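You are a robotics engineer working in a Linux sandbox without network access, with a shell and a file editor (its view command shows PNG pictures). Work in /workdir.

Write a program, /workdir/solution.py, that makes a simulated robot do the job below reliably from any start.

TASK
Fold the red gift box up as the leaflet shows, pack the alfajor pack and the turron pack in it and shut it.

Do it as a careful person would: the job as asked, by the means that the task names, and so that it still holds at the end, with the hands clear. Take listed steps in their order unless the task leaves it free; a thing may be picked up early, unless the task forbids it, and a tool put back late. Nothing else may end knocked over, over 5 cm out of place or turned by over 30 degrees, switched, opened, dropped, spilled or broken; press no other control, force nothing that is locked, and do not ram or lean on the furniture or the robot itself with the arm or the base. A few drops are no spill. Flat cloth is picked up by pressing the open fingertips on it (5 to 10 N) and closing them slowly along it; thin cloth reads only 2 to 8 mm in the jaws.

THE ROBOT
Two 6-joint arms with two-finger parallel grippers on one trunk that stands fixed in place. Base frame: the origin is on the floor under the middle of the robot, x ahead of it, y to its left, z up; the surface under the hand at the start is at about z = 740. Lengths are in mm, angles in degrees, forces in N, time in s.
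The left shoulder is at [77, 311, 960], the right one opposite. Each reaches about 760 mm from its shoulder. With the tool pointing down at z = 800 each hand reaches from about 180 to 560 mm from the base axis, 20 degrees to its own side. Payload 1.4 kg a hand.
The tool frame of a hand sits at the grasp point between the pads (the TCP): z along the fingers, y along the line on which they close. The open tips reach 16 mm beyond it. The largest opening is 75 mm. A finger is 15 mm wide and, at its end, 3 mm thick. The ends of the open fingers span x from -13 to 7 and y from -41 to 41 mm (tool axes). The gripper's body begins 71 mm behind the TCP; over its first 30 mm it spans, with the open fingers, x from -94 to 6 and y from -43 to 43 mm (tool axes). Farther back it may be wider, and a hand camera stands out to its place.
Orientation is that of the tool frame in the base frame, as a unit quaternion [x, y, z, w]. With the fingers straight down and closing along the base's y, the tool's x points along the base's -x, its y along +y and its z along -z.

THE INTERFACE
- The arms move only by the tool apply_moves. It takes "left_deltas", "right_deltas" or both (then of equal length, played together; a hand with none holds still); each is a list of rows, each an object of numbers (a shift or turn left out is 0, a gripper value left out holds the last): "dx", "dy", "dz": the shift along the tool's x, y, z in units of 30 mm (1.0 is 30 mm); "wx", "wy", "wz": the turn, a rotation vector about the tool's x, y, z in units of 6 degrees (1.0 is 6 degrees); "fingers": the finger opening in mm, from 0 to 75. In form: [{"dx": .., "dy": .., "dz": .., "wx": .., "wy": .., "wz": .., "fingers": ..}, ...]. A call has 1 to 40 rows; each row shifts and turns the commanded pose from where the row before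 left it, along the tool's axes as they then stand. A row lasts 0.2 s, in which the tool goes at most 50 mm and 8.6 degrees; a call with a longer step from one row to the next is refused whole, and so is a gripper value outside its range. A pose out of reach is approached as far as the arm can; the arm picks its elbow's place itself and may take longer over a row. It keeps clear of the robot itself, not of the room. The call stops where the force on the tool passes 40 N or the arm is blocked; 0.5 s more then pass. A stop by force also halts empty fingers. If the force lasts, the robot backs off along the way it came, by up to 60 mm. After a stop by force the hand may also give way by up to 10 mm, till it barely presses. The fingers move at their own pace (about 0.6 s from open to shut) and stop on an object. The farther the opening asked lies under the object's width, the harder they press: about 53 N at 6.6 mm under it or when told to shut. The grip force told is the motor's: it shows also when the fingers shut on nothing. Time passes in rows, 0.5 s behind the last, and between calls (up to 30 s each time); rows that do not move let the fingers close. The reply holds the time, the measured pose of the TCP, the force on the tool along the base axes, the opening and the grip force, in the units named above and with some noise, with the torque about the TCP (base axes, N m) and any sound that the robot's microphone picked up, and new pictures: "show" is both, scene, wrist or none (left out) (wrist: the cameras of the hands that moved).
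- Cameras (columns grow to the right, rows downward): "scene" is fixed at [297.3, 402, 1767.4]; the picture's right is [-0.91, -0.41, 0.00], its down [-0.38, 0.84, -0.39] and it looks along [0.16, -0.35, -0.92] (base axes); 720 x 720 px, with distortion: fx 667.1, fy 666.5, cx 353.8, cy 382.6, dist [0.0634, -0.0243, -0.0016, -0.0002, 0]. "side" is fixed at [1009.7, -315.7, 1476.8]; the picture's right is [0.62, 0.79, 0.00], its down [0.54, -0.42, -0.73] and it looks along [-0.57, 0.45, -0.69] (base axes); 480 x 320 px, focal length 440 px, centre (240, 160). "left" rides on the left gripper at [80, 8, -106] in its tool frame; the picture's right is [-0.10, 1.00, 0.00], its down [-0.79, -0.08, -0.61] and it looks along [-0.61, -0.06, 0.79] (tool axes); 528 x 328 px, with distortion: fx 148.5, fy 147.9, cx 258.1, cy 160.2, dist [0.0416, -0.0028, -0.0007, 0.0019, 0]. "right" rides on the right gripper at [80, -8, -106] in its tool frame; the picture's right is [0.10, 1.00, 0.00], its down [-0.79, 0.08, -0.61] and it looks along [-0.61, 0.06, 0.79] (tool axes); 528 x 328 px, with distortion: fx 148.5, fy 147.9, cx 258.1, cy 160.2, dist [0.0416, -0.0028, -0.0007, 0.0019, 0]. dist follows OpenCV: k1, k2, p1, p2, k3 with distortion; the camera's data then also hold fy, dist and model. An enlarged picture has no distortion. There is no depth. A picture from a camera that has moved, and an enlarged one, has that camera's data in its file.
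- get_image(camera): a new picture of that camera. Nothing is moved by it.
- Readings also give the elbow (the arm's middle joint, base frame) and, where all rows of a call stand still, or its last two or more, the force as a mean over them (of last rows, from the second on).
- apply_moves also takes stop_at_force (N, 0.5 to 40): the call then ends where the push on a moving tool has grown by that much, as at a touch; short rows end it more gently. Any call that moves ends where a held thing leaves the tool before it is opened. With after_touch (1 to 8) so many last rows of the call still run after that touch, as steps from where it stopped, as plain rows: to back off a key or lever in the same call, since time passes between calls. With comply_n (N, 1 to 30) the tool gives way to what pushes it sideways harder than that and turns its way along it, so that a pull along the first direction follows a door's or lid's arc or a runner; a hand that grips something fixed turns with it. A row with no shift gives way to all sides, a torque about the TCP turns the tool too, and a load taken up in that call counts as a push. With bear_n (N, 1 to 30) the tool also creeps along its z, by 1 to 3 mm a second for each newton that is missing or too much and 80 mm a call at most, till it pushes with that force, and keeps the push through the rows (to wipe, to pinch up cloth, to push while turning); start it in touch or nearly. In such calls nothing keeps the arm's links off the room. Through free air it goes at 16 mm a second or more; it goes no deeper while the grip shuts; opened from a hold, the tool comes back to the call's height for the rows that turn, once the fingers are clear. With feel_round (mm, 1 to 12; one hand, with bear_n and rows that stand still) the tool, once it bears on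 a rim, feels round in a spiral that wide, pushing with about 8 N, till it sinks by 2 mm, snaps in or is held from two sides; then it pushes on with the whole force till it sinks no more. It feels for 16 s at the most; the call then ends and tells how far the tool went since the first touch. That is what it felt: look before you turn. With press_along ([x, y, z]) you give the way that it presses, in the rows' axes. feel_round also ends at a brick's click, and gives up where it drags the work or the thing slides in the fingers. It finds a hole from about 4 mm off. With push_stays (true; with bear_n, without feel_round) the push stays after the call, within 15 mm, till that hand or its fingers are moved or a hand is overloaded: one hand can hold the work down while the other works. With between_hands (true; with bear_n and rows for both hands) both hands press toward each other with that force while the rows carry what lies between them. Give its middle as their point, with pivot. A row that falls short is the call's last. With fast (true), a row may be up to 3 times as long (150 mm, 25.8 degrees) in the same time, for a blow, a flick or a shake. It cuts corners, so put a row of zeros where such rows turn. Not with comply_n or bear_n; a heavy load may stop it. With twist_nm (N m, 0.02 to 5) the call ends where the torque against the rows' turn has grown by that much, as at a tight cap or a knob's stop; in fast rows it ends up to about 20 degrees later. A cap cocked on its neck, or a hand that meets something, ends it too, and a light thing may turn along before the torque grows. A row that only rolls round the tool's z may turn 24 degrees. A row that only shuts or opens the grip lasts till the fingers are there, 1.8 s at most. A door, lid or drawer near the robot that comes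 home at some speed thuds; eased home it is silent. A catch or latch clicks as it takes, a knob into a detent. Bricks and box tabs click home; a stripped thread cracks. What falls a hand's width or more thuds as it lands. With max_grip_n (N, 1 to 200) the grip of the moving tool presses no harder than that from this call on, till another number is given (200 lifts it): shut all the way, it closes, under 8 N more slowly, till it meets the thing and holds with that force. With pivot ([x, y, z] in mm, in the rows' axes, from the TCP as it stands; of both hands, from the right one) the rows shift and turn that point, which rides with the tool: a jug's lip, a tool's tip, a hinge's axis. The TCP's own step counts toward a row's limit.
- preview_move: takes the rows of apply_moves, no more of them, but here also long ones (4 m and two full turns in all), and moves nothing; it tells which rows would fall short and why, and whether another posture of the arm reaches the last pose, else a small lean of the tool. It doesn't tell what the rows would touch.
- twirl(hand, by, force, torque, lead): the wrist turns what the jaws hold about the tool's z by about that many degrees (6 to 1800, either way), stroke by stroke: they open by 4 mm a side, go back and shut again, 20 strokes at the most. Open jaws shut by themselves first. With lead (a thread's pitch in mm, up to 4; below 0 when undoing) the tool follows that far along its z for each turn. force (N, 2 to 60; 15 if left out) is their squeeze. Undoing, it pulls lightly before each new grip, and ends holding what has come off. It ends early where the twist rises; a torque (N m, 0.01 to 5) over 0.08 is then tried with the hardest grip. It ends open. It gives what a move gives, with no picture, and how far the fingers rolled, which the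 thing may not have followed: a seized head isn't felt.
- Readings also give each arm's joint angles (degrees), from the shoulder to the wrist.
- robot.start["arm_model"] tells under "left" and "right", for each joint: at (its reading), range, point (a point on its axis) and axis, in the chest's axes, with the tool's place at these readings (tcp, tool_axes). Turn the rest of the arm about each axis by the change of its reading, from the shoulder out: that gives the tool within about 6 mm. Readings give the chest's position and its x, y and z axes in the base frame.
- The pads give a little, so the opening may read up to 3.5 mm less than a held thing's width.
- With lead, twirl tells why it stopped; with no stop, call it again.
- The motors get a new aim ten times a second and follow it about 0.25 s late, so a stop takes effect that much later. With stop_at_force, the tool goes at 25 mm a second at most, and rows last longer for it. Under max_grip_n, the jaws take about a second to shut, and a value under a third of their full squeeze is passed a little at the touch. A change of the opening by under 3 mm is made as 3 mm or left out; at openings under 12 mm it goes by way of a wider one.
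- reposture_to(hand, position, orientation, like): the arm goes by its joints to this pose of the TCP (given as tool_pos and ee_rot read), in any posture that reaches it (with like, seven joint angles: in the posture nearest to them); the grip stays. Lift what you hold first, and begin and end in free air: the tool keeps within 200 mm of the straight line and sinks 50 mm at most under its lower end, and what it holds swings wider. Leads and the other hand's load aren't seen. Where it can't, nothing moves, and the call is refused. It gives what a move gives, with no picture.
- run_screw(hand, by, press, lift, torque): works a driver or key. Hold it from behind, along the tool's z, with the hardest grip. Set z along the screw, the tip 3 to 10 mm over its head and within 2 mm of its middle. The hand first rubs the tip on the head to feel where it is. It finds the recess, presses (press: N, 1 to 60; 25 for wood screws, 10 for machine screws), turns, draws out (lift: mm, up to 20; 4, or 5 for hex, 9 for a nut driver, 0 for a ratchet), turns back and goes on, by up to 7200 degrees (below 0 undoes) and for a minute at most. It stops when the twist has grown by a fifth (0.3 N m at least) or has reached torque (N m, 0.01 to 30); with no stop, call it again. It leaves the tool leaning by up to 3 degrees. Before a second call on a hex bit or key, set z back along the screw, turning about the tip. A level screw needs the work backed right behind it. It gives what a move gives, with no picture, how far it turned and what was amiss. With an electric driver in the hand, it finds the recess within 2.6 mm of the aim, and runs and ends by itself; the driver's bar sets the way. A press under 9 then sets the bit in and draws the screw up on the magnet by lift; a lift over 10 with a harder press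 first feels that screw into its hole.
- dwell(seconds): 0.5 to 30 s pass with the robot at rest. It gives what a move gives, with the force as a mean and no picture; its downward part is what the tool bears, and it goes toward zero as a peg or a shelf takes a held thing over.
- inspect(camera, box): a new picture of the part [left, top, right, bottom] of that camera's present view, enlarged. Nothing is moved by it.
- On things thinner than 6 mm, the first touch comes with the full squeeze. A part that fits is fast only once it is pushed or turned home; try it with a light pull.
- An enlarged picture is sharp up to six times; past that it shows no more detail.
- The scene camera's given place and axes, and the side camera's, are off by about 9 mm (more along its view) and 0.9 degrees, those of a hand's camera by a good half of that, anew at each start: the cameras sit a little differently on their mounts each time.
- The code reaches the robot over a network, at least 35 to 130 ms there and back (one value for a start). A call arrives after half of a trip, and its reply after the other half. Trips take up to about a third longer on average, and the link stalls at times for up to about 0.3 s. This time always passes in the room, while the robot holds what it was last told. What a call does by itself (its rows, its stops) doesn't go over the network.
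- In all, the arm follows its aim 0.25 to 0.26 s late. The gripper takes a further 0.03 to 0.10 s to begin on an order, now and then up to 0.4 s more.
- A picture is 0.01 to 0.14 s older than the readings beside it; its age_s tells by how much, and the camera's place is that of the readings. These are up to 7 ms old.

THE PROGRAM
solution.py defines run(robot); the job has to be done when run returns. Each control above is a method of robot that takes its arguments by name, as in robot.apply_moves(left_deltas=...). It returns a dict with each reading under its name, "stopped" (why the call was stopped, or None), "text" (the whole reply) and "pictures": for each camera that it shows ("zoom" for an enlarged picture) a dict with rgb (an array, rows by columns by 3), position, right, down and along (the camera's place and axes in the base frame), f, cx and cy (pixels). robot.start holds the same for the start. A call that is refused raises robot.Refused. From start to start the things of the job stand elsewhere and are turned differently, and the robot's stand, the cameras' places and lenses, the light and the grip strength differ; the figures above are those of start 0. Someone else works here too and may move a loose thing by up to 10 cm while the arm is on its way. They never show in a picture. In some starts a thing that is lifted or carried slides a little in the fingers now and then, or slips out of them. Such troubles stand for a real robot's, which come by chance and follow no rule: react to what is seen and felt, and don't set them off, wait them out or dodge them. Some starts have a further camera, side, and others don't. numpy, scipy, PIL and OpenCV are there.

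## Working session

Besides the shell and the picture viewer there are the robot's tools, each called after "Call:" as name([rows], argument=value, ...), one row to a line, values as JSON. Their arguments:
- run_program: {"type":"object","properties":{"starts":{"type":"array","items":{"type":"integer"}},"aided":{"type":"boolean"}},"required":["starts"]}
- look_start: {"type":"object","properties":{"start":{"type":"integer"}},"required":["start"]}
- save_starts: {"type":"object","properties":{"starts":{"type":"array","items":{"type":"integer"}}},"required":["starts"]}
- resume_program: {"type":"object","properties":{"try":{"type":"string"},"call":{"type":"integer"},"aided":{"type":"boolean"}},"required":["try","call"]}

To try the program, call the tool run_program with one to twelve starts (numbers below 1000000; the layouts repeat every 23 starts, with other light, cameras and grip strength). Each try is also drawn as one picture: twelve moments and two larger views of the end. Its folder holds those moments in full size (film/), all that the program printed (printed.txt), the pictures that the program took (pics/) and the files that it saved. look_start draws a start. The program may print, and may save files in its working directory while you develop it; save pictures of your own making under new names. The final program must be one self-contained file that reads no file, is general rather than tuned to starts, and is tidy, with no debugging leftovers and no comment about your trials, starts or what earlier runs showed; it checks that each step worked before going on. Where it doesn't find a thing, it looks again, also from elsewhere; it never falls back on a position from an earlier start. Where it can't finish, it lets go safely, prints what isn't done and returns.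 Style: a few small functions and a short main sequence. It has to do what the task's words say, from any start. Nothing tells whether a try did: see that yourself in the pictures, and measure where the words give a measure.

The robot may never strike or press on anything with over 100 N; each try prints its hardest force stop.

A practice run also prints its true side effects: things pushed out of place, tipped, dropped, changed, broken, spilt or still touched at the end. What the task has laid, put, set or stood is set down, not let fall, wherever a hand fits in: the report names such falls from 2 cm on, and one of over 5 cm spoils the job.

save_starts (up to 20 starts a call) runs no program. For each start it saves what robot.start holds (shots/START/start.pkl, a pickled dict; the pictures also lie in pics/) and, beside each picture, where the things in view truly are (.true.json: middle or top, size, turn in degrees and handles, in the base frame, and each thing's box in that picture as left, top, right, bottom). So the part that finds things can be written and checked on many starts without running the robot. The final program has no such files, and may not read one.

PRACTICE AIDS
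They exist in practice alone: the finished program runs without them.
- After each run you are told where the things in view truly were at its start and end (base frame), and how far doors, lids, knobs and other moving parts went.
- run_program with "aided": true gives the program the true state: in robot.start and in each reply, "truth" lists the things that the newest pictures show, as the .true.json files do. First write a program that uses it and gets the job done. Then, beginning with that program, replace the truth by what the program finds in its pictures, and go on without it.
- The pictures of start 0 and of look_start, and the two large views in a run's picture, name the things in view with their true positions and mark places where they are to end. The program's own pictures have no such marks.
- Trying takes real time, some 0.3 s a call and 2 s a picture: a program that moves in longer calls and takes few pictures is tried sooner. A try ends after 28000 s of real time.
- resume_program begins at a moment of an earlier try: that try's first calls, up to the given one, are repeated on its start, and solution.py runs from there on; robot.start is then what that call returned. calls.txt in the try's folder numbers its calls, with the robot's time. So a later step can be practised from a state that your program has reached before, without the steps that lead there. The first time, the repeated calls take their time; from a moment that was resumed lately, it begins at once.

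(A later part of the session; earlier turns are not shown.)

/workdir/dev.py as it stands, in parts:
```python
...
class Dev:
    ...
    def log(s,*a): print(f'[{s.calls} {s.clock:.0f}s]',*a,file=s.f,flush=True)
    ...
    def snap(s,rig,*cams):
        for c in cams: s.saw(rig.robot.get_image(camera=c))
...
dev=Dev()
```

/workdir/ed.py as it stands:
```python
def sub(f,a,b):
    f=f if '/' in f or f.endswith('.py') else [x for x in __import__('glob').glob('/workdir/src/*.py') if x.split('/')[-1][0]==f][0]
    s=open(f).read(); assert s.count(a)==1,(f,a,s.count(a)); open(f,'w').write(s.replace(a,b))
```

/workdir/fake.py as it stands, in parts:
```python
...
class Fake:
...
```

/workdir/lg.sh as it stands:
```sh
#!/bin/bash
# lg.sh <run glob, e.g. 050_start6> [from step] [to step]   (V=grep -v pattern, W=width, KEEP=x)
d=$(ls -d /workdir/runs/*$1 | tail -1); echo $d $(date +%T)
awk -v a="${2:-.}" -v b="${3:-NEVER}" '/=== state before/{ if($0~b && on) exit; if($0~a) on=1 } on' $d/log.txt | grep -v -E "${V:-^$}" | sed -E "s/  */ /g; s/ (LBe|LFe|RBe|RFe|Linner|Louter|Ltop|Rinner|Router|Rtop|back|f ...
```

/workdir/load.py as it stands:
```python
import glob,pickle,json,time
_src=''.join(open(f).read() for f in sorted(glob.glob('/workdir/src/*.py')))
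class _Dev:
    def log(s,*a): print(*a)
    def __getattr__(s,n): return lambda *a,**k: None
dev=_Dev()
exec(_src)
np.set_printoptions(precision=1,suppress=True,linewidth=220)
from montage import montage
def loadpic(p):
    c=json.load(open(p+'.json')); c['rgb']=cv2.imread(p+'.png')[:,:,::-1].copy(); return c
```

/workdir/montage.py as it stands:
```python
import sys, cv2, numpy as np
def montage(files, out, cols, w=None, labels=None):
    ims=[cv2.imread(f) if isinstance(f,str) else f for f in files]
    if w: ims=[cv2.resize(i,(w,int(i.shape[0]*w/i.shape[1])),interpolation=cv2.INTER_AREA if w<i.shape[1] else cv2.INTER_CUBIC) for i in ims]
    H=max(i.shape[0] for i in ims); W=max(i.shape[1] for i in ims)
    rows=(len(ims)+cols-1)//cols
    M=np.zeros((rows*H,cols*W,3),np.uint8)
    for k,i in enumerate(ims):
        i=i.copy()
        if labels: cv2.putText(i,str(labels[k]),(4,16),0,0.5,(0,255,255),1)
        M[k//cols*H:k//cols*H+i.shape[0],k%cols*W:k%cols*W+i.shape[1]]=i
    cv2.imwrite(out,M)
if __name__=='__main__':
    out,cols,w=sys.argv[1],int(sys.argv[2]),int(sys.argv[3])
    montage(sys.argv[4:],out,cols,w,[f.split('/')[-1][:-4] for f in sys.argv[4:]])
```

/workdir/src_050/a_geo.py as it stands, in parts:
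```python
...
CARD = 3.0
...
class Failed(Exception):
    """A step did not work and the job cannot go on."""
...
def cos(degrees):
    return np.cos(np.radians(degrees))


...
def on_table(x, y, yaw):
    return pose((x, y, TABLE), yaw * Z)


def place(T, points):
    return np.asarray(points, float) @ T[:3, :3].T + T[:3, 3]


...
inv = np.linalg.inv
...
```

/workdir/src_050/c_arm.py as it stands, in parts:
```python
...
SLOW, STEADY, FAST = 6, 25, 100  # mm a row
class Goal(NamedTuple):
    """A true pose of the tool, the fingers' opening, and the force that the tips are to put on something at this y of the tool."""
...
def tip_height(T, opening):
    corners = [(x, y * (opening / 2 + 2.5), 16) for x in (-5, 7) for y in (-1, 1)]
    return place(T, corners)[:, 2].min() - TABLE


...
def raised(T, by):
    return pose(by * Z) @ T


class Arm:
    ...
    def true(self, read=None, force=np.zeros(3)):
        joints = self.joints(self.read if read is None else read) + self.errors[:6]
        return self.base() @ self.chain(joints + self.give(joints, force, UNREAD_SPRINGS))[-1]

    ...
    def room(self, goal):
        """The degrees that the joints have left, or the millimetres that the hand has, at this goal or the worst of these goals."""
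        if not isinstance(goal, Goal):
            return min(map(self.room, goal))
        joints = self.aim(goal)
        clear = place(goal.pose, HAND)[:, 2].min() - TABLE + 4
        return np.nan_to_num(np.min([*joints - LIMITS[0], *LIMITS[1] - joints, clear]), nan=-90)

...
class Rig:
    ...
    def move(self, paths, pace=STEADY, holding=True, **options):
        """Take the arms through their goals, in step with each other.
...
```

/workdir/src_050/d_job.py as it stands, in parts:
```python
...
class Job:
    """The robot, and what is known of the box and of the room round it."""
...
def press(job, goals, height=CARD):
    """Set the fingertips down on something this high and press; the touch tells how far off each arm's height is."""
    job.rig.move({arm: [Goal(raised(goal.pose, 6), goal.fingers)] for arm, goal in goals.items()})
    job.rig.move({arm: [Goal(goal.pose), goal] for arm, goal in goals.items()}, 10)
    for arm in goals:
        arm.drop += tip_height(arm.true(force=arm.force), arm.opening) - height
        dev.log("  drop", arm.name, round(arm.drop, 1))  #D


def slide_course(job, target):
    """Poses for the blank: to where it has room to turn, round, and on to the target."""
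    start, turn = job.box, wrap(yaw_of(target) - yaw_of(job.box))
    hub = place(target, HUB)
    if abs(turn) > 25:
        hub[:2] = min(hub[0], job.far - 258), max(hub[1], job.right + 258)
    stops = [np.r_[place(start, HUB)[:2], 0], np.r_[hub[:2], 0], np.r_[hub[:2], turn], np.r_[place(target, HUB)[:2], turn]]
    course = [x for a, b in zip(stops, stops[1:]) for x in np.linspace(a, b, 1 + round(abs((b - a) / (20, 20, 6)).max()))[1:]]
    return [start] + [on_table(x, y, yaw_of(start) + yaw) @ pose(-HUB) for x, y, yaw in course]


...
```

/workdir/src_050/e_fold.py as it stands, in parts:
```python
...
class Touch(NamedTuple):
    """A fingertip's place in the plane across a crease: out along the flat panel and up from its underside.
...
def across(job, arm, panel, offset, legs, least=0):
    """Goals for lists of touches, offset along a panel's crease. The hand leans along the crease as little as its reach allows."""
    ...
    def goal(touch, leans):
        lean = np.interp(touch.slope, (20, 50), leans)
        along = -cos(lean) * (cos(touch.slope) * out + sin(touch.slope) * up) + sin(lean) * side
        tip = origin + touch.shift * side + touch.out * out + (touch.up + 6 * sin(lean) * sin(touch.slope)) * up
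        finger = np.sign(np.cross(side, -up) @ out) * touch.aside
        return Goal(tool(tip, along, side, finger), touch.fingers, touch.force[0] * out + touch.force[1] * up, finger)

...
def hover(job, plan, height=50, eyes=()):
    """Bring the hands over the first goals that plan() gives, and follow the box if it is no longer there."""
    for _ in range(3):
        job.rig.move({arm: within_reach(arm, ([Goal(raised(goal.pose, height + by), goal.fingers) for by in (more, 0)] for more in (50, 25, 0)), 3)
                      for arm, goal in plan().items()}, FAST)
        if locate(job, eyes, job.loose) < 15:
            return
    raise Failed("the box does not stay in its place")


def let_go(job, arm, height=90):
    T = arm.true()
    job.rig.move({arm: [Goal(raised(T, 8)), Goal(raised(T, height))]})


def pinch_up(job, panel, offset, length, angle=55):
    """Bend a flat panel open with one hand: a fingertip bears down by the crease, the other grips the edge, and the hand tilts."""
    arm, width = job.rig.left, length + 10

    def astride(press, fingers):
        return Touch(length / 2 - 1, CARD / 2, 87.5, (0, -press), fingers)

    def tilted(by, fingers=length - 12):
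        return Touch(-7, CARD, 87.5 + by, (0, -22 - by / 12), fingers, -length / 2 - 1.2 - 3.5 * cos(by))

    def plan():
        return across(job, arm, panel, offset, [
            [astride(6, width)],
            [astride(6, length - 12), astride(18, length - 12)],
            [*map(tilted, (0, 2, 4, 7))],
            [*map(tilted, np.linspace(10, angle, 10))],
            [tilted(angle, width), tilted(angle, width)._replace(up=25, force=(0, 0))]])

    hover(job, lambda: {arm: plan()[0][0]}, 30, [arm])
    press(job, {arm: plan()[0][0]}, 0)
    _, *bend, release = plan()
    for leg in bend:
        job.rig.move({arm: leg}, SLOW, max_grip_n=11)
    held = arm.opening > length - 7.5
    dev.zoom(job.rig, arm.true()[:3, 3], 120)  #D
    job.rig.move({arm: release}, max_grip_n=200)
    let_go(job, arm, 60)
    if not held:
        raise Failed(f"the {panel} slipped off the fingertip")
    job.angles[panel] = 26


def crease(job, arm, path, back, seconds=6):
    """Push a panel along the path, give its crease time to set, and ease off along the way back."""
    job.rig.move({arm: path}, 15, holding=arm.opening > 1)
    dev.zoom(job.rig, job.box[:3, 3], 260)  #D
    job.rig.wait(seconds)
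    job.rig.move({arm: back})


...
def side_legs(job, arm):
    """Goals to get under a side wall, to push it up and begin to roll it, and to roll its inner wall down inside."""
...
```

```bash
cd /workdir && python3 - <<'E'
from ed import sub
s=open('src/e_fold.py').read()
a=s.index('def pinch_up'); b=s.index('def crease')
s=s[:a]+'''def pinch_up(job, panel, offset, length, angle=55):
    """Bend a flat panel open with one hand: a fingertip bears down on the crease, the other grips the edge, and the hand tilts."""
    rig, arm, width = job.rig, job.rig.left, length + 10

    def tilted(by, fingers=length - 16, force=22):
        return Touch(-2.5, CARD, 87.5 + by, (0, -force - by / 8), fingers, -max(fingers, length - 3) / 2 - 1.2 - 2 * cos(by))

    def plan(tilt=0):
        return across(job, arm, panel, offset, [
            [tilted(0, width, 6)],
            [tilted(tilt, width, 14), tilted(tilt, width)],
            [tilted(tilt + by) for by in (0, 0, 0, 0.7, 1.4, 2.2, 3, 5, 7)],
            [*map(tilted, np.linspace(11, angle, 10))]])

    for tilt in (1, 0.3, 1.7, 1, 0.3, 1.7):
        hover(job, lambda: {arm: plan()[0][0]}, 30, [arm])
        press(job, {arm: plan()[0][0]}, 0)
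        _, down, *bend = plan(tilt)
        rig.move({arm: down}, SLOW)
        for leg in bend:
            if arm.opening > length - 11:
                rig.move({arm: leg}, SLOW, holding=False, max_grip_n=11)
        held, T = arm.opening > length - 11, arm.true(force=arm.force)
        dev.snap(rig, "left")  #D
        rig.move({arm: [Goal(T, width), Goal(raised(T, 20)), Goal(raised(T, 70))]}, max_grip_n=200)
        if held:
            job.angles[panel] = 26
            return
    raise Failed(f"the {panel} slipped off the fingertip")


'''+s[b:]
open('src/e_fold.py','w').write(s)
s=open('src/d_job.py').read()
a=s.index('    job.rig.move({arm: [Goal(raised(goal.pose, 6)'); b=s.index('def slide_course')
s=s[:a]+'''    for _ in range(3):
        job.rig.move({arm: [Goal(raised(goal.pose, 6), goal.fingers)] for arm, goal in goals.items()})
        job.rig.move({arm: [Goal(goal.pose), goal] for arm, goal in goals.items()}, 10)
        misses = [tip_height(arm.true(force=arm.force), arm.opening) - height for arm in goals]
        for arm, miss in zip(goals, misses):
            arm.drop += miss
            dev.log("  drop", arm.name, round(arm.drop, 1))  #D
        if max(map(abs, misses)) < 3:
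            return


'''+s[b:]
open('src/d_job.py','w').write(s)
E
V="scene fit" W=200 ./lg.sh 050_start7 close_right_side | sed '/FAILED/q'
```

```text
/workdir/runs/050_start7 01:08:11
[141 241s] === state before close_right_side call 141
[142 241s] truth ([416.0, 138.0, 742.0], -84.0, 0) back=66 front=72 LBe=77 LFe=77 RBe=74 RFe=73
[143 246s] L tip [421. 163.3 835.9] off [1.1 -1.8 -0.5] F [-0.1 0.8 1. ] w 20.1
[144 250s] L tip [453.3 166.9 807.7] off [3.3 -0.8 4.1] F [-0.7 0.4 13.4] w 20.1
[145 250s] truth ([416.0, 138.0, 741.0], -84.0, 0) front=72 LBe=77 LFe=77 RBe=74 RFe=73
[146 252s] L tip [451.3 167.1 828.9] off [-0.6 -0.4 -0.6] F [0.1 0.1 -0.2] w 20.1
[147 254s] L tip [408.9 239.2 910.7] off [-0.8 -1.4 0.7] F [-1.1 -0.8 -0.6] w 20.1
[148 255s] L tip [356. 175.7 811.6] off [-1.7 -1.1 1.7] F [0.3 0.8 1.3] w 36.1
[149 255s] truth ([416.0, 138.0, 741.0], -84.0, 0) back=79 front=72 LBe=77 LFe=77 RBe=74 RFe=73
[150 255s] truth ([416.0, 138.0, 741.0], -84.0, 0) back=79 front=72 LBe=77 LFe=77 RBe=74 RFe=73
[150 255s] hand fit [435.3 128.3] -84.7 86 {'back': 78}
[151 258s] L tip [363.3 144.7 781.2] off [-1. -1.1 2. ] F [0.2 0.2 -0.8] w 2.7
[152 262s] L tip [374.3 51.8 864.5] off [1.4 -1.8 3.5] F [-1.1 1.3 2.8] w 2.7
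[153 262s] truth ([421.0, 89.0, 822.0], -83.0, 59) back=74 front=74 LBe=77 LFe=77 RBe=78 RFe=78 Router=59
[155 270s] L tip [311.5 185.4 820.6] off [2. 2.2 0.4] F [0.9 0.4 -0.4] w 29.6
[156 272s] R tip [449.2 -111.5 790.3] off [-0.6 1.2 -1. ] F [-0.2 -0.1 0. ] w 0.0
[156 272s] L tip [430.7 192.6 824.4] off [1.6 -2.4 3.1] F [-0.5 -0.3 0.6] w 0.0
[157 272s] truth ([417.0, 136.0, 741.0], -84.0, 0) back=74 front=74 LBe=77 LFe=77 Router=29
[158 272s] truth ([417.0, 136.0, 741.0], -84.0, 0) back=74 front=74 LBe=77 LFe=77 Router=29
[158 272s] hand fit [445.9 124.9] -85.6 191 {'back': 73}
[159 275s] R tip [451.6 -43.5 762.5] off [0.8 -0. 0.2] F [-0.9 -0.9 1. ] w 0.0
[160 276s] L tip [443.9 145.3 751.9] off [-0.4 0.5 -0.6] F [-1.2 0.5 0.2] w 0.0
[161 278s] L tip [444.9 146.9 746.4] off [0.5 2.1 -0.2] F [0.7 1.8 17.4] w 0.0
[161 278s] drop left -2.2
[162 285s] R tip [482.4 53.6 817.5] off [6.8 1.7 11. ] F [-0.4 -2.3 2.8] w 47.1
[163 285s] truth ([417.0, 136.0, 741.0], -84.0, 0) back=71 front=71 LBe=77 LFe=77 RBe=108 RFe=108 Rinner=13 Router=96 Rtop=41
[164 287s] L tip [438.9 197.2 824.4] off [-1.4 -0.4 -1. ] F [0.1 0.2 0. ] w 0.0
[165 290s] L tip [428. 161. 837.7] off [1.4 -1.3 1.3] F [-0.3 -0.4 0.1] w 20.1
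[166 293s] L tip [436.9 170.5 785. ] off [-6.7 6.9 -18.5] F [-1.2 -0.1 0.7] w 20.1
[167 293s] truth ([406.0, 230.0, 741.0], -85.0, 0) back=71 front=71 LBe=76 LFe=77 RBe=74 RFe=74 Router=54 Rtop=18
[168 298s] L tip [450.5 171.9 783. ] off [-6.2 7.3 -20.6] F [0.3 0.6 -0.3] w 20.1
[169 298s] truth ([406.0, 230.0, 741.0], -86.0, 0) back=67 front=71 LBe=76 LFe=77 RBe=74 RFe=74 Router=54 Rtop=18
[170 303s] R tip [470.3 42.8 756.3] off [-5.7 -4.5 -5.1] F [0.2 -1.9 0.9] w 33.1
[171 303s] truth ([406.0, 233.0, 741.0], -86.0, 0) back=67 front=70 LBe=76 LFe=77 RBe=74 RFe=76 Router=58 Rtop=19
[172 304s] R tip [475.8 38.4 760.7] off [-0.9 1.2 0.7] F [0.7 0.7 0. ] w 0.0
[173 304s] truth ([406.0, 233.0, 741.0], -86.0, 0) back=67 front=70 LBe=76 LFe=77 RBe=74 RFe=73 Router=54 Rtop=18
[174 306s] R tip [475.4 38.4 760.4] off [-1.3 1.2 0.4] F [0.1 1.3 -0.8] w 0.0
[175 306s] R tip [475.8 38.3 757.9] off [-0.9 1.2 2.9] F [-1. -0.4 0.1] w 0.0
[176 307s] R tip [471.7 33.9 751.2] off [-5. -3.3 -3.8] F [-0.7 -0.5 0.7] w 0.0
[177 308s] R tip [464.4 28.9 743.4] off [-12.3 -8.3 -11.6] F [-0.4 -1. 0.1] w 0.0
[178 309s] R tip [464.6 29.1 743.5] off [-12.1 -8. -11.5] F [-1. -0.3 6.1] w 0.0
[179 310s] R tip [464.6 28.6 742.7] off [-12.1 -8.6 -12.3] F [-1.8 -1.6 9.7] w 0.0
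[180 311s] R tip [464.4 29.5 743.1] off [-12.3 -7.7 -11.9] F [-5.1 -0.7 13.8] w 0.0
[181 312s] R tip [464.6 29.4 743.1] off [-12.1 -7.7 -11.9] F [-3.9 -0.1 16.2] w 0.0
[182 313s] R tip [463.4 28.8 742.3] off [-13.3 -8.4 -12.7] F [-5.7 -1.9 19.4] w 0.0
[183 314s] R tip [463.9 29.8 742.9] off [-12.8 -7.4 -12.1] F [-6.8 -0.5 24. ] w 0.0
[184 315s] R tip [462.2 27.7 740.4] off [-14.6 -9.4 -14.6] F [-6.9 -1.2 26.4] w 0.0
[185 316s] R tip [461.6 27.4 737.6] off [-15.2 -9.7 -17.4] F [-4.7 0.6 26.7] w 0.0
[186 317s] R tip [460.8 26.3 736.4] off [-15.9 -10.9 -18.6] F [-5.1 -2. 29.5] w 0.0
[187 318s] R tip [461.2 27.9 737.6] off [-15.5 -9.2 -17.4] F [-4.2 0.8 32.2] w 0.0
[188 323s] R tip [474.8 36. 758. ] off [-2. -1.2 -2. ] F [-1.1 -0.2 -1. ] w 0.0
[189 323s] truth ([406.0, 236.0, 741.0], -87.0, 0) back=67 front=70 LBe=76 LFe=77 RBe=74 RFe=73 Router=52 Rtop=18
[190 324s] R tip [475.4 36.3 758.8] off [-1.3 -0.9 -1.2] F [0.4 -0.1 0. ] w 0.0
[191 325s] R tip [475.8 37.3 757.1] off [-0.9 0.1 2.1] F [0.1 -0.9 0.2] w 0.0
[192 326s] R tip [472.5 34.4 751.2] off [-4.2 -2.7 -3.8] F [0.3 0.1 0.5] w 0.0
[193 327s] R tip [467.1 29.7 743.7] off [-9.6 -7.5 -11.3] F [0. 0.5 0.5] w 0.0
[194 328s] R tip [466.3 30.5 743.8] off [-10.4 -6.6 -11.2] F [-2.1 -0.7 8.5] w 0.0
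[195 329s] R tip [466. 29.3 742.1] off [-10.7 -7.8 -12.9] F [0.5 0. 4. ] w 0.0
[196 330s] R tip [466.2 30.6 742.9] off [-10.5 -6.6 -12.1] F [-1.8 0.3 10.2] w 0.0
[197 331s] R tip [466. 30.8 743.2] off [-10.7 -6.3 -11.8] F [-2.9 -0.7 15.4] w 0.0
[198 332s] R tip [465.2 29.9 742.2] off [-11.5 -7.3 -12.8] F [-3.7 -0.9 17.4] w 0.0
[199 333s] R tip [465.8 30.9 742.8] off [-10.9 -6.3 -12.2] F [-4.3 -1.2 22.5] w 0.0
[200 334s] R tip [463.7 28.7 740.7] off [-13. -8.5 -14.3] F [-5.1 -1. 23.2] w 0.0
[201 335s] R tip [463.2 27.9 738.4] off [-13.5 -9.2 -16.6] F [-4.1 -1.5 25.5] w 0.0
[202 336s] R tip [462.7 27.9 736.7] off [-14.1 -9.2 -18.3] F [-5. -1.2 28.8] w 0.0
[203 337s] R tip [462.8 28.5 736.9] off [-13.9 -8.7 -18.1] F [-5.1 -0.4 32.4] w 0.0
[204 340s] R tip [477.4 36.8 839.8] off [0.7 -0.4 -0.2] F [1.4 0.2 -1.4] w 30.0
[205 340s] truth ([406.0, 236.0, 741.0], -87.0, 0) back=67 front=70 LBe=76 LFe=77 RBe=74 RFe=73 Router=51 Rtop=18
[205 340s] FAILED close_right_side the tabs did not click home
```

```bash
cd /workdir && cat > err.py <<'E'
"""err.py <run glob> [threshold]: box estimate minus truth (box axes), relative to the offset seen on the flat blank"""
import sys,re,glob,numpy as np
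thr=float(sys.argv[2]) if len(sys.argv)>2 else 0
for d in sorted(glob.glob(f'runs/{sys.argv[1]}*')):
    T=None; ref=None; out=[]; st=''; last=''
    for l in open(d+'/log.txt'):
        m=re.search(r'state before (\w+)',l)
        if m: st=m[1]
        m=re.search(r'\[(\d+) .*truth \(\[([-\d.]+), ([-\d.]+), [\d.]+\], ([-\d.]+), \d+\)(.*)',l)
        if m: T=(int(m[1]),*map(float,m.groups()[1:4])); A=dict(x.split('=') for x in m[5].split())
        m=re.search(r'\[(\d+) .*(scene|hand) fit \[ *([-\d.]+) +([-\d.]+) *\] ([-\d.]+) .*(\{.*\})',l)
        if m and T and int(m[1])-T[0]<=2:
            x,y,a=map(float,m.groups()[2:5]); p=x+1j*y; q=T[1]+1j*T[2]
            if ref is None:
                if m[2]=='hand': ref=(p,q,a-T[3])
                continue
            e=(p-(ref[0]+(q-ref[1])*np.exp(1j*np.radians(ref[2]))))*np.exp(-1j*np.radians(a)); da=a-T[3]-ref[2]
            ang=''.join(f" {k[0]}{v}/{A[k]}" for k,v in eval(m[6]).items() if k in A)
            if abs(e)>=thr or abs(da)>thr*.7:
                out.append((f'\n  {st}: ' if st!=last else '')+f'{m[1]}{m[2][0]}({e.real:.0f},{e.imag:.0f},{da:.0f}{ang})'); last=st
    print(d[5:],' '.join(out))
E
python3 err.py 050
```

```text
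050_start0 
  fold_left_ears: 117s(-1,2,-0) 118h(-3,0,0) 
  fold_right_ears: 121s(-1,2,-0) 122h(0,4,-0) 135s(-1,2,-0) 136h(-2,4,-0) 
  close_right_side: 139s(-1,2,-0 b67/66) 146s(-0,2,-0 b79/78) 147h(-3,-2,0 b79/78) 154s(-1,1,-0 b71/69) 155h(0,5,-1 b71/69) 157s(-1,1,-0 b71/69) 158h(1,3,-1 b71/69) 211s(-0,3,0 b68/67) 212s(-0,3,0 b68/67) 219s(-1,4,0 b80/78) 220h(0,3,1 b79/78) 227s(-1,3,0 b77/75) 228s(-1,3,0 b77/75) 235s(-1,4,0 b80/78) 236h(0,3,0 b79/78)
050_start15 
  fold_left_ears: 128s(2,-1,-0) 129h(5,-1,-1) 142s(2,-1,-1) 143h(3,0,-0) 
  fold_right_ears: 146s(2,-1,-1) 147h(4,-1,-1) 160s(2,-1,-1) 161h(2,-1,-0) 
  close_right_side: 164s(2,-1,-0 b60/65) 171s(2,-1,-0 b72/77) 172h(5,-4,-0 b72/77) 179s(2,-0,0 b69/73) 180h(-0,-0,-1 b71/73) 
  close_left_side: 209s(3,3,1) 210h(3,-1,0) 217s(5,-0,1) 219h(1,1,1) 221s(7,-0,1) 223h(5,1,1) 
  move_box_over: 237s(0,3,1) 238h(4,7,1) 
  pack_alfajor: 254s(1,-1,-1) 264s(1,-1,-1)
050_start22 
  raise_back_wall: 127s(0,-2,0) 140s(0,-2,0 b76/77) 
  raise_front_wall: 150s(1,1,1 f74/79) 
  turn_box: 154s(0,-1,0 b74/74) 155h(0,-1,0 b75/74) 
  fold_left_ears: 163s(1,0,0) 164h(2,0,1) 177s(1,0,0) 178h(2,1,1) 
  fold_right_ears: 181s(1,0,0) 182h(3,4,0) 195s(1,0,0) 196h(1,3,0) 
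  close_right_side: 199s(1,0,0 b65/66) 206s(2,0,-0 b77/78) 207h(1,-3,0 b77/78) 214s(2,-0,-0 b72/72) 215h(1,3,-1 b73/72) 
  close_left_side: 243s(1,-1,-0) 244h(2,-0,-0) 251s(0,0,-0) 253h(1,3,1) 
  move_box_over: 267s(0,-0,1) 268h(3,1,0) 
  pack_alfajor: 284s(-0,1,0) 294s(-0,1,0)
050_start3 
050_start6 
  raise_back_wall: 117s(-4,2,-1) 130s(-3,0,-1 b74/76) 
  raise_front_wall: 140s(-4,1,-1 f79/79) 
  turn_box: 144s(-4,0,-1 b74/76) 145h(-5,1,-1 b75/76) 
  fold_left_ears: 153s(0,-1,-0) 154h(-1,-3,-0) 167s(-0,-4,-1) 168h(-1,-4,-1) 
  fold_right_ears: 171s(-0,-4,-1) 172h(1,-4,-1) 185s(-0,-4,-1) 186h(-0,-5,-1) 
  close_right_side: 189s(-0,-4,-1 b62/65) 196s(0,-3,-1 b75/77) 197h(0,-5,0 b75/77) 204s(-0,-3,-1 b70/73) 205h(-0,-0,-1 b71/73) 
  close_left_side: 232s(1,-3,-0) 233h(-1,-3,0) 240s(-1,-4,-1) 242h(1,-1,-1) 
  move_box_over: 256s(2,-0,-1) 257h(1,-1,-1) 
  pack_alfajor: 271s(-1,-3,-1) 273s(2,-0,-1) 274h(0,-1,-1) 278s(-0,-3,-2) 
  pack_turron: 287s(-0,-3,-2) 289s(-0,-2,-1) 290h(-0,-1,-1) 294s(-0,-4,-1) 
  fold_flap: 298s(0,-4,-1) 299h(0,-4,-1) 
  fold_wings: 306s(-0,-4,-1) 308h(0,-6,-0) 314s(1,-4,-1) 320s(1,-4,-1)
050_start7 
  fold_left_ears: 106s(-2,1,0) 107h(0,1,1) 120s(-2,1,0) 121h(-1,1,1) 
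  fold_right_ears: 124s(-2,1,0) 125h(-2,6,0) 138s(-2,1,0) 139h(-4,4,0) 
  close_right_side: 142s(-2,1,0 b64/66) 149s(-2,1,1 b78/79) 150h(-3,-3,1 b78/79) 157s(-2,1,0 b73/74) 158h(-1,7,-0 b73/74) 211s(-2,1,0 b66/67) 212s(-2,1,0 b66/67) 219s(-2,1,0 b78/79) 220h(-3,-1,1 b78/79) 227s(-2,1,-0 b72/73) 228h(-1,6,-1 b72/73) 281s(-2,1,1 b66/67) 282s(-2,1,1 b66/67)
```

```bash
cd /workdir && for s in 6 22 15 0; do V="scene fit" W=200 ./lg.sh 050_start$s close_right_side | sed -n '/drop left/,$p' | head -14 | sed -E 's/^\[([0-9]+) [0-9]+s\] /\1 /'; done; ls runs/050_start7/pics/*zoom.png runs/050_start0/pics/*zoom.png runs/050_start22/pics/*zoom.png| tr '\n' ' '
```

```text
208 drop left -0.5
209 R tip [480.5 58.2 816.9] off [8. 3.8 10.4] F [0.3 -1.9 3.3] w 46.9
210 truth ([443.0, 144.0, 741.0], -82.0, 0) back=70 front=73 LBe=74 LFe=75 RBe=108 RFe=107 Rinner=14 Router=95 Rtop=48
211 L tip [433.1 200.1 826.9] off [-0.8 0.8 1.6] F [0. -0.1 -0.1] w 0.0
212 L tip [419.9 163.7 838. ] off [-1.1 -0. 1.7] F [0.6 0.5 0.5] w 20.1
213 L tip [437. 166.3 807.7] off [-1.1 0.9 4.2] F [0.4 0.1 12. ] w 20.1
214 truth ([443.0, 144.0, 741.0], -82.0, 0) back=70 LBe=74 LFe=74 RBe=100 Rinner=12 Rtop=58
215 L tip [451.2 167.6 809.6] off [0.2 0.8 6.1] F [-2.6 3. 14.2] w 19.7
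216 truth ([443.0, 144.0, 741.0], -82.0, 0) front=86 LBe=75 LFe=72 Rinner=11 Rtop=59
217 R tip [473.4 53. 761.4] off [0.5 3.2 -0.1] F [-0.8 0.2 2.9] w 33.7
218 truth ([443.0, 144.0, 741.0], -82.0, 0) front=86 LBe=76 LFe=72 Rinner=54 Rtop=98
219 R tip [477.5 46.1 764.5] off [3.6 6.3 4.5] F [3.1 4.2 0.3] w 8.5
220 truth ([445.0, 148.0, 741.0], -83.0, 0) front=84 LBe=85 LFe=72 Rinner=112 Rtop=68
221 R tip [476.4 45.2 763.1] off [2.5 5.5 3.1] F [0.5 1.8 -0.4] w 9.2
218 drop left -0.4
219 R tip [447.8 53.9 817.5] off [7.9 0.7 11. ] F [-0.9 -3. 2.9] w 47.0
220 truth ([423.0, 97.0, 741.0], -82.0, 0) back=70 front=72 LBe=75 LFe=77 RBe=107 RFe=107 Rinner=14 Router=95 Rtop=44
221 L tip [401.7 199.3 825.7] off [0.3 1.3 0.3] F [1.4 -0.9 0.1] w 0.0
222 L tip [384.5 160.2 833. ] off [3.2 -1.1 -3.1] F [-1.1 0. 0. ] w 19.9
223 L tip [398.5 162.9 805.9] off [0.1 -0. 2.6] F [-0.1 1.3 12.3] w 19.6
224 truth ([422.0, 97.0, 741.0], -82.0, 0) back=69 LBe=75 LFe=78 RBe=99 Rinner=12 Rtop=55
225 L tip [409.6 163.1 810.3] off [-1.8 -1.1 7. ] F [-2.5 3.4 16.5] w 19.6
226 truth ([422.0, 97.0, 741.0], -82.0, 0) front=85 LBe=75 LFe=76 Rinner=12 Rtop=56
227 R tip [442.6 52.1 764.1] off [2.2 3.5 2.6] F [0.6 1.2 2.4] w 32.8
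228 truth ([422.0, 97.0, 741.0], -82.0, 0) front=86 LBe=76 LFe=76 Rinner=56 Rtop=97
229 R tip [446.4 43.9 765.9] off [5. 5.4 5.9] F [2.6 4.1 0. ] w 8.7
230 truth ([425.0, 101.0, 741.0], -83.0, 0) front=84 LBe=83 LFe=76 Rinner=106 Rtop=75
231 R tip [445.6 42.8 764.7] off [4.1 4.3 4.7] F [-0.2 0.8 0.8] w 9.5
183 drop left -1.9
184 R tip [481.6 152.2 817.8] off [5.4 5.6 11.4] F [-1.3 -1.6 3.5] w 47.0
185 truth ([433.0, 200.0, 741.0], -79.0, 0) back=70 front=71 LBe=78 LFe=78 RBe=111 RFe=111 Rinner=14 Router=96 Rtop=47
186 L tip [421. 288.7 823.3] off [-1.5 2.2 -2. ] F [-0.2 0.4 0. ] w 0.0
187 L tip [413.9 246.3 834. ] off [0.5 -3.5 -2.4] F [-0.2 0. 0.5] w 20.0
188 L tip [433.7 252. 808.9] off [3.5 -1.3 5.4] F [1.6 2.5 14.5] w 20.0
189 truth ([433.0, 201.0, 741.0], -79.0, 0) back=70 LBe=78 LFe=81 RBe=100 Rinner=12 Rtop=60
190 L tip [445.1 253.4 810.8] off [2.1 -2.5 7.2] F [-2.6 2.5 17.2] w 20.0
191 truth ([433.0, 201.0, 741.0], -78.0, 0) front=86 LBe=81 LFe=78 Rinner=10 Rwing=-2 Rtop=62
192 R tip [478. 145. 763.6] off [0.9 2.9 2.1] F [0.4 1.3 2.1] w 33.2
193 truth ([433.0, 201.0, 741.0], -79.0, 0) front=85 LBe=82 LFe=78 Rinner=61
194 R tip [482.7 134.7 765.3] off [3.6 2.6 5.3] F [0.6 0.7 2.1] w 8.5
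195 truth ([435.0, 203.0, 741.0], -79.0, 0) front=83 LBe=85 LFe=78 Rinner=110 Rtop=70
196 R tip [482.6 134.4 765.3] off [3.4 2.3 5.3] F [0.2 0. 2.8] w 9.2
161 drop left -1.4
162 R tip [488.7 36.3 812.6] off [8.5 -4. 6.2] F [-0.4 -3.8 2.6] w 46.8
163 truth ([426.0, 133.0, 741.0], -86.0, 0) back=68 front=69 LBe=75 LFe=77 RBe=110 RFe=112 Rinner=8 Router=98 Rtop=22
164 L tip [444.3 185.9 822.2] off [0.1 0. -3.2] F [0.5 -0.1 -1. ] w 0.0
165 L tip [431.2 150.8 835.9] off [0.5 0.2 -0.5] F [-0.3 0.1 0.8] w 20.0
166 L tip [440.6 158.8 783.3] off [-7.2 6.8 -20.2] F [-0.5 0.1 0. ] w 20.0
167 truth ([418.0, 229.0, 741.0], -90.0, 0) back=67 front=62 LBe=75 LFe=76 RBe=73 RFe=74 Router=51 Rtop=8
168 L tip [453.6 160.5 781.9] off [-7.2 7.5 -21.7] F [0.6 1.3 -1.2] w 20.0
169 truth ([418.0, 229.0, 741.0], -90.0, 0) back=67 front=62 LBe=75 LFe=76 RBe=73 RFe=74 Router=51 Rtop=8
170 R tip [476.5 30.8 754.8] off [-4. -5. -6.7] F [-0.5 -1. 1.2] w 32.8
171 truth ([419.0, 252.0, 741.0], -90.0, 0) back=67 front=62 LBe=75 LFe=76 RBe=73 RFe=73 Router=46 Rtop=8
172 R tip [481.1 24.5 757.6] off [-0.3 -1.1 -2.4] F [1.1 0.4 -0.2] w 0.0
173 truth ([419.0, 252.0, 741.0], -90.0, 0) back=67 front=62 LBe=75 LFe=76 RBe=73 RFe=73 Router=46 Rtop=8
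174 R tip [480.7 24.4 757.2] off [-0.6 -1.3 -2.8] F [0.1 0.3 -0.5] w 0.0
runs/050_start0/pics/059_zoom.png runs/050_start0/pics/072_zoom.png runs/050_start0/pics/084_zoom.png runs/050_start0/pics/091_zoom.png runs/050_start0/pics/103_zoom.png runs/050_start0/pics/116_zoom.png runs/050_start0/pics/126_zoom.png runs/050_start0/pics/131_zoom.png runs/050_start0/pics/146_zoom.png runs/050_start0/pics/151_zoom.png runs/050_start0/pics/173_zoom.png runs/050_start0/pics/187_zoom.png runs/050_start22/pics/068_zoom.png runs/050_start22/pics/089_zoom.png runs/050_start22/pics/109_zoom.png runs/050_start22/pics/121_zoom.png runs/050_start22/pics/140_zoom.png runs/050_start22/pics/151_zoom.png runs/050_start22/pics/157_zoom.png runs/050_start22/pics/169_zoom.png runs/050_start22/pics/180_zoom.png runs/050_start22/pics/191_zoom.png runs/050_start22/pics/196_zoom.png runs/050_start22/pics/211_zoom.png runs/050_start22/pics/216_zoom.png runs/050_start22/pics/236_zoom.png runs/050_start22/pics/246_zoom.png runs/050_start22/pics/275_zoom.png runs/050_start22/pics/300_zoom.png runs/050_start7/pics/059_zoom.png runs/050_start7/pics/075_zoom.png runs/050_start7/pics/087_zoom.png runs/050_start7/pics/094_zoom.png runs/050_start7/pics/106_zoom.png runs/050_start7/pics/119_zoom.png runs/050_start7/pics/129_zoom.png runs/050_start7/pics/134_zoom.png runs/050_start7/pics/149_zoom.png runs/050_start7/pics/154_zoom.png runs/050_start7/pics/176_zoom.png runs/050_start7/pics/187_zoom.png runs/050_start7/pics/251_zoom.png runs/050_start7/pics/261_zoom.png 
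```

```bash
cd /workdir && ls runs/050_start7/pics | sed -n '/176_zoom/,/200_/p' | grep png | tr '\n' ' '; python3 montage.py v/a.png 3 520 runs/050_start7/pics/187_zoom.png runs/050_start0/pics/187_zoom.png runs/050_start22/pics/246_zoom.png
```

```text
176_zoom.png 181_scene.png 182_right.png 187_zoom.png 192_left.png 194_left.png 197_left.png 199_left.png 216_left.png 232_left.png 239_scene.png 240_scene.png 243_left.png 247_scene.png 248_left.png 251_zoom.png 255_scene.png 256_right.png 261_zoom.png 266_left.png 268_left.png 270_left.png 272_left.png 289_left.png 306_left.png 312_scene.png 313_scene.png 
```

View /workdir/v/a.png

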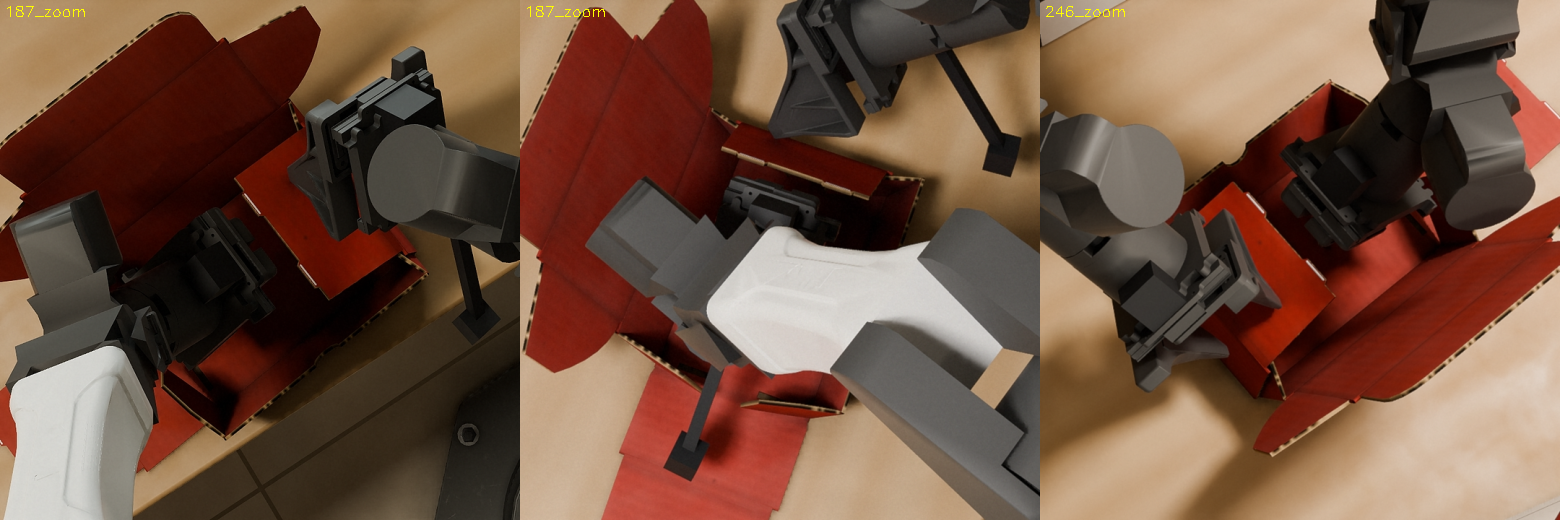

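```bash
cd /workdir && W=200 ./lg.sh 050_start0 close_right_side | sed -n '/^\[15[2-9] /,/^\[164 /p' | sed -E 's/^\[([0-9]+) [0-9]+s\] /\1 /'; cat > t31.py <<'E'
exec(open('fake.py').read())
job=Job(Fake()); job.box=on_table(435,130,-85); job.angles={'front':75,'back':75}
R=job.rig.right
for leg in side_legs(job,R):
    for g in leg:
        T=inv(job.box)@g.pose; w=g.fingers
        print(w.__round__(), place(T,(1,-w/2,16)),place(T,(1,w/2,16)),T[:3,2].round(2),round(R.room(g)))
    print()
E
python3 t31.py; python3 montage.py v/a.png 2 700 runs/050_start0/pics/187_zoom.png runs/050_start6/pics/$(ls runs/050_start6/pics | grep zoom.png | sed -n '15p')
```

```text
152 L tip [311.7 180.8 818.8] off [1.4 -0.5 -1.4] F [1.3 0.2 -0.4] w 29.5
153 R tip [458.6 -112.6 791.7] off [0.9 -1.6 0.4] F [-0.2 0.3 1. ] w 0.0
153 L tip [429.5 193.5 821.3] off [0.1 -2.5 0.1] F [0.3 0.5 -0.2] w 0.0
154 truth ([425.0, 120.0, 741.0], -85.0, 0) back=69 front=74 LBe=75 LFe=77 Router=18
154 scene fit [448. 115.7] -84.9 [188, 188] {'back': 71}
155 truth ([425.0, 120.0, 741.0], -85.0, 0) back=69 front=74 LBe=75 LFe=77 Router=18
155 hand fit [451.9 114.3] -85.4 127 {'back': 71}
156 R tip [464.8 -128.9 792.9] off [1.8 -2. 1.6] F [0. 0.1 0.7] w 0.0
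156 L tip [447.8 178.9 822.3] off [1.3 -2.2 1. ] F [-0.1 0.3 0.2] w 0.0
157 truth ([425.0, 120.0, 741.0], -85.0, 0) back=69 front=74 LBe=75 LFe=77 Router=18
157 scene fit [448.1 115.5] -84.9 [203, 203] {'back': 71}
158 truth ([425.0, 120.0, 741.0], -85.0, 0) back=69 front=74 LBe=75 LFe=77 Router=18
158 hand fit [450.2 113.2] -85.4 114 {'back': 71}
159 R tip [457.3 -55.7 776.6] off [1.5 -0.6 14.4] F [0.3 -4.4 11.3] w 0.0
160 L tip [448.8 131.8 752.7] off [0.3 -1.4 0.2] F [-0.2 -0.1 1.1] w 0.0
161 L tip [448.2 132.4 745.8] off [-0.3 -0.7 -0.7] F [-1.2 1.3 16.1] w 0.0
161 drop left -1.4
162 R tip [488.7 36.3 812.6] off [8.5 -4. 6.2] F [-0.4 -3.8 2.6] w 46.8
163 truth ([426.0, 133.0, 741.0], -86.0, 0) back=68 front=69 LBe=75 LFe=77 RBe=110 RFe=112 Rinner=8 Router=98 Rtop=22
164 L tip [444.3 185.9 822.2] off [0.1 0. -3.2] F [0.5 -0.1 -1. ] w 0.0
0 [241.2  -8.   41.3] [241.2  -8.   41.3] [-0.8  0.4 -0.5] 38
0 [228.2  -8.   33.2] [228.2  -8.   33.2] [-0.8  0.4 -0.5] 35
0 [198.2  -8.   24.6] [198.2  -8.   24.6] [-0.9  0.2 -0.5] 21
0 [168.2  -8.   22.3] [168.2  -8.   22.3] [-0.9  0.1 -0.4] 14

0 [155.2  -8.   24.3] [155.2  -8.   24.3] [-0.9  0.1 -0.4] 16
0 [146.3  -8.   34. ] [146.3  -8.   34. ] [-0.9  0.1 -0.4] 24
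0 [137.7  -8.   44.9] [137.7  -8.   44.9] [-0.9  0.  -0.3] 20
0 [124.9  -8.   52.6] [124.9  -8.   52.6] [-1.  -0.  -0.3] 18
0 [112.5  -8.   54.2] [112.5  -8.   54.2] [-1.   0.  -0.2] 17
0 [100.8  -8.   53.1] [100.8  -8.   53.1] [-1.  -0.  -0.2] 16
36 [96.2 -8.  52. ] [89.9 -8.  87.5] [-1.  -0.  -0.2] 16
75 [96.2 -8.  52. ] [ 80.   -8.  125.2] [-1.   0.  -0.2] 18
71 [96.2 -8.  52.2] [ 68.  -8. 117.] [-0.9  0.1 -0.4] 31
66 [96.2 -0.  53.3] [ 59.3  -0.  107.6] [-0.8  0.4 -0.5] 55
60 [96.2  8.  54.7] [54.2  8.  97.4] [-0.6  0.6 -0.5] 55
54 [96.2 16.  55.6] [52.5 16.  87. ] [-0.4  0.7 -0.5] 56
47 [96.2 24.  56. ] [53.9 24.  76.9] [-0.3  0.7 -0.6] 63

36 [96.2 24.  55.8] [64.8 24.  74.3] [-0.3  0.7 -0.6] 59
27 [96.2 24.  55.8] [73.3 24.  69.6] [-0.3  0.7 -0.6] 58
23 [96.2 24.  56.2] [74.4 24.  64.2] [-0.2  0.7 -0.6] 64
24 [96.2 24.  54.9] [72.1 24.  55.4] [-0.   0.7 -0.7] 59
27 [96.2 24.  40.1] [69.2 24.  40.6] [-0.   0.7 -0.7] 51
33 [96.2 24.  21.2] [63.1 24.  21.7] [-0.   0.7 -0.7] 32
11 [96.2 24.  20.6] [84.9 24.  21.1] [-0.   0.7 -0.7] 31
```

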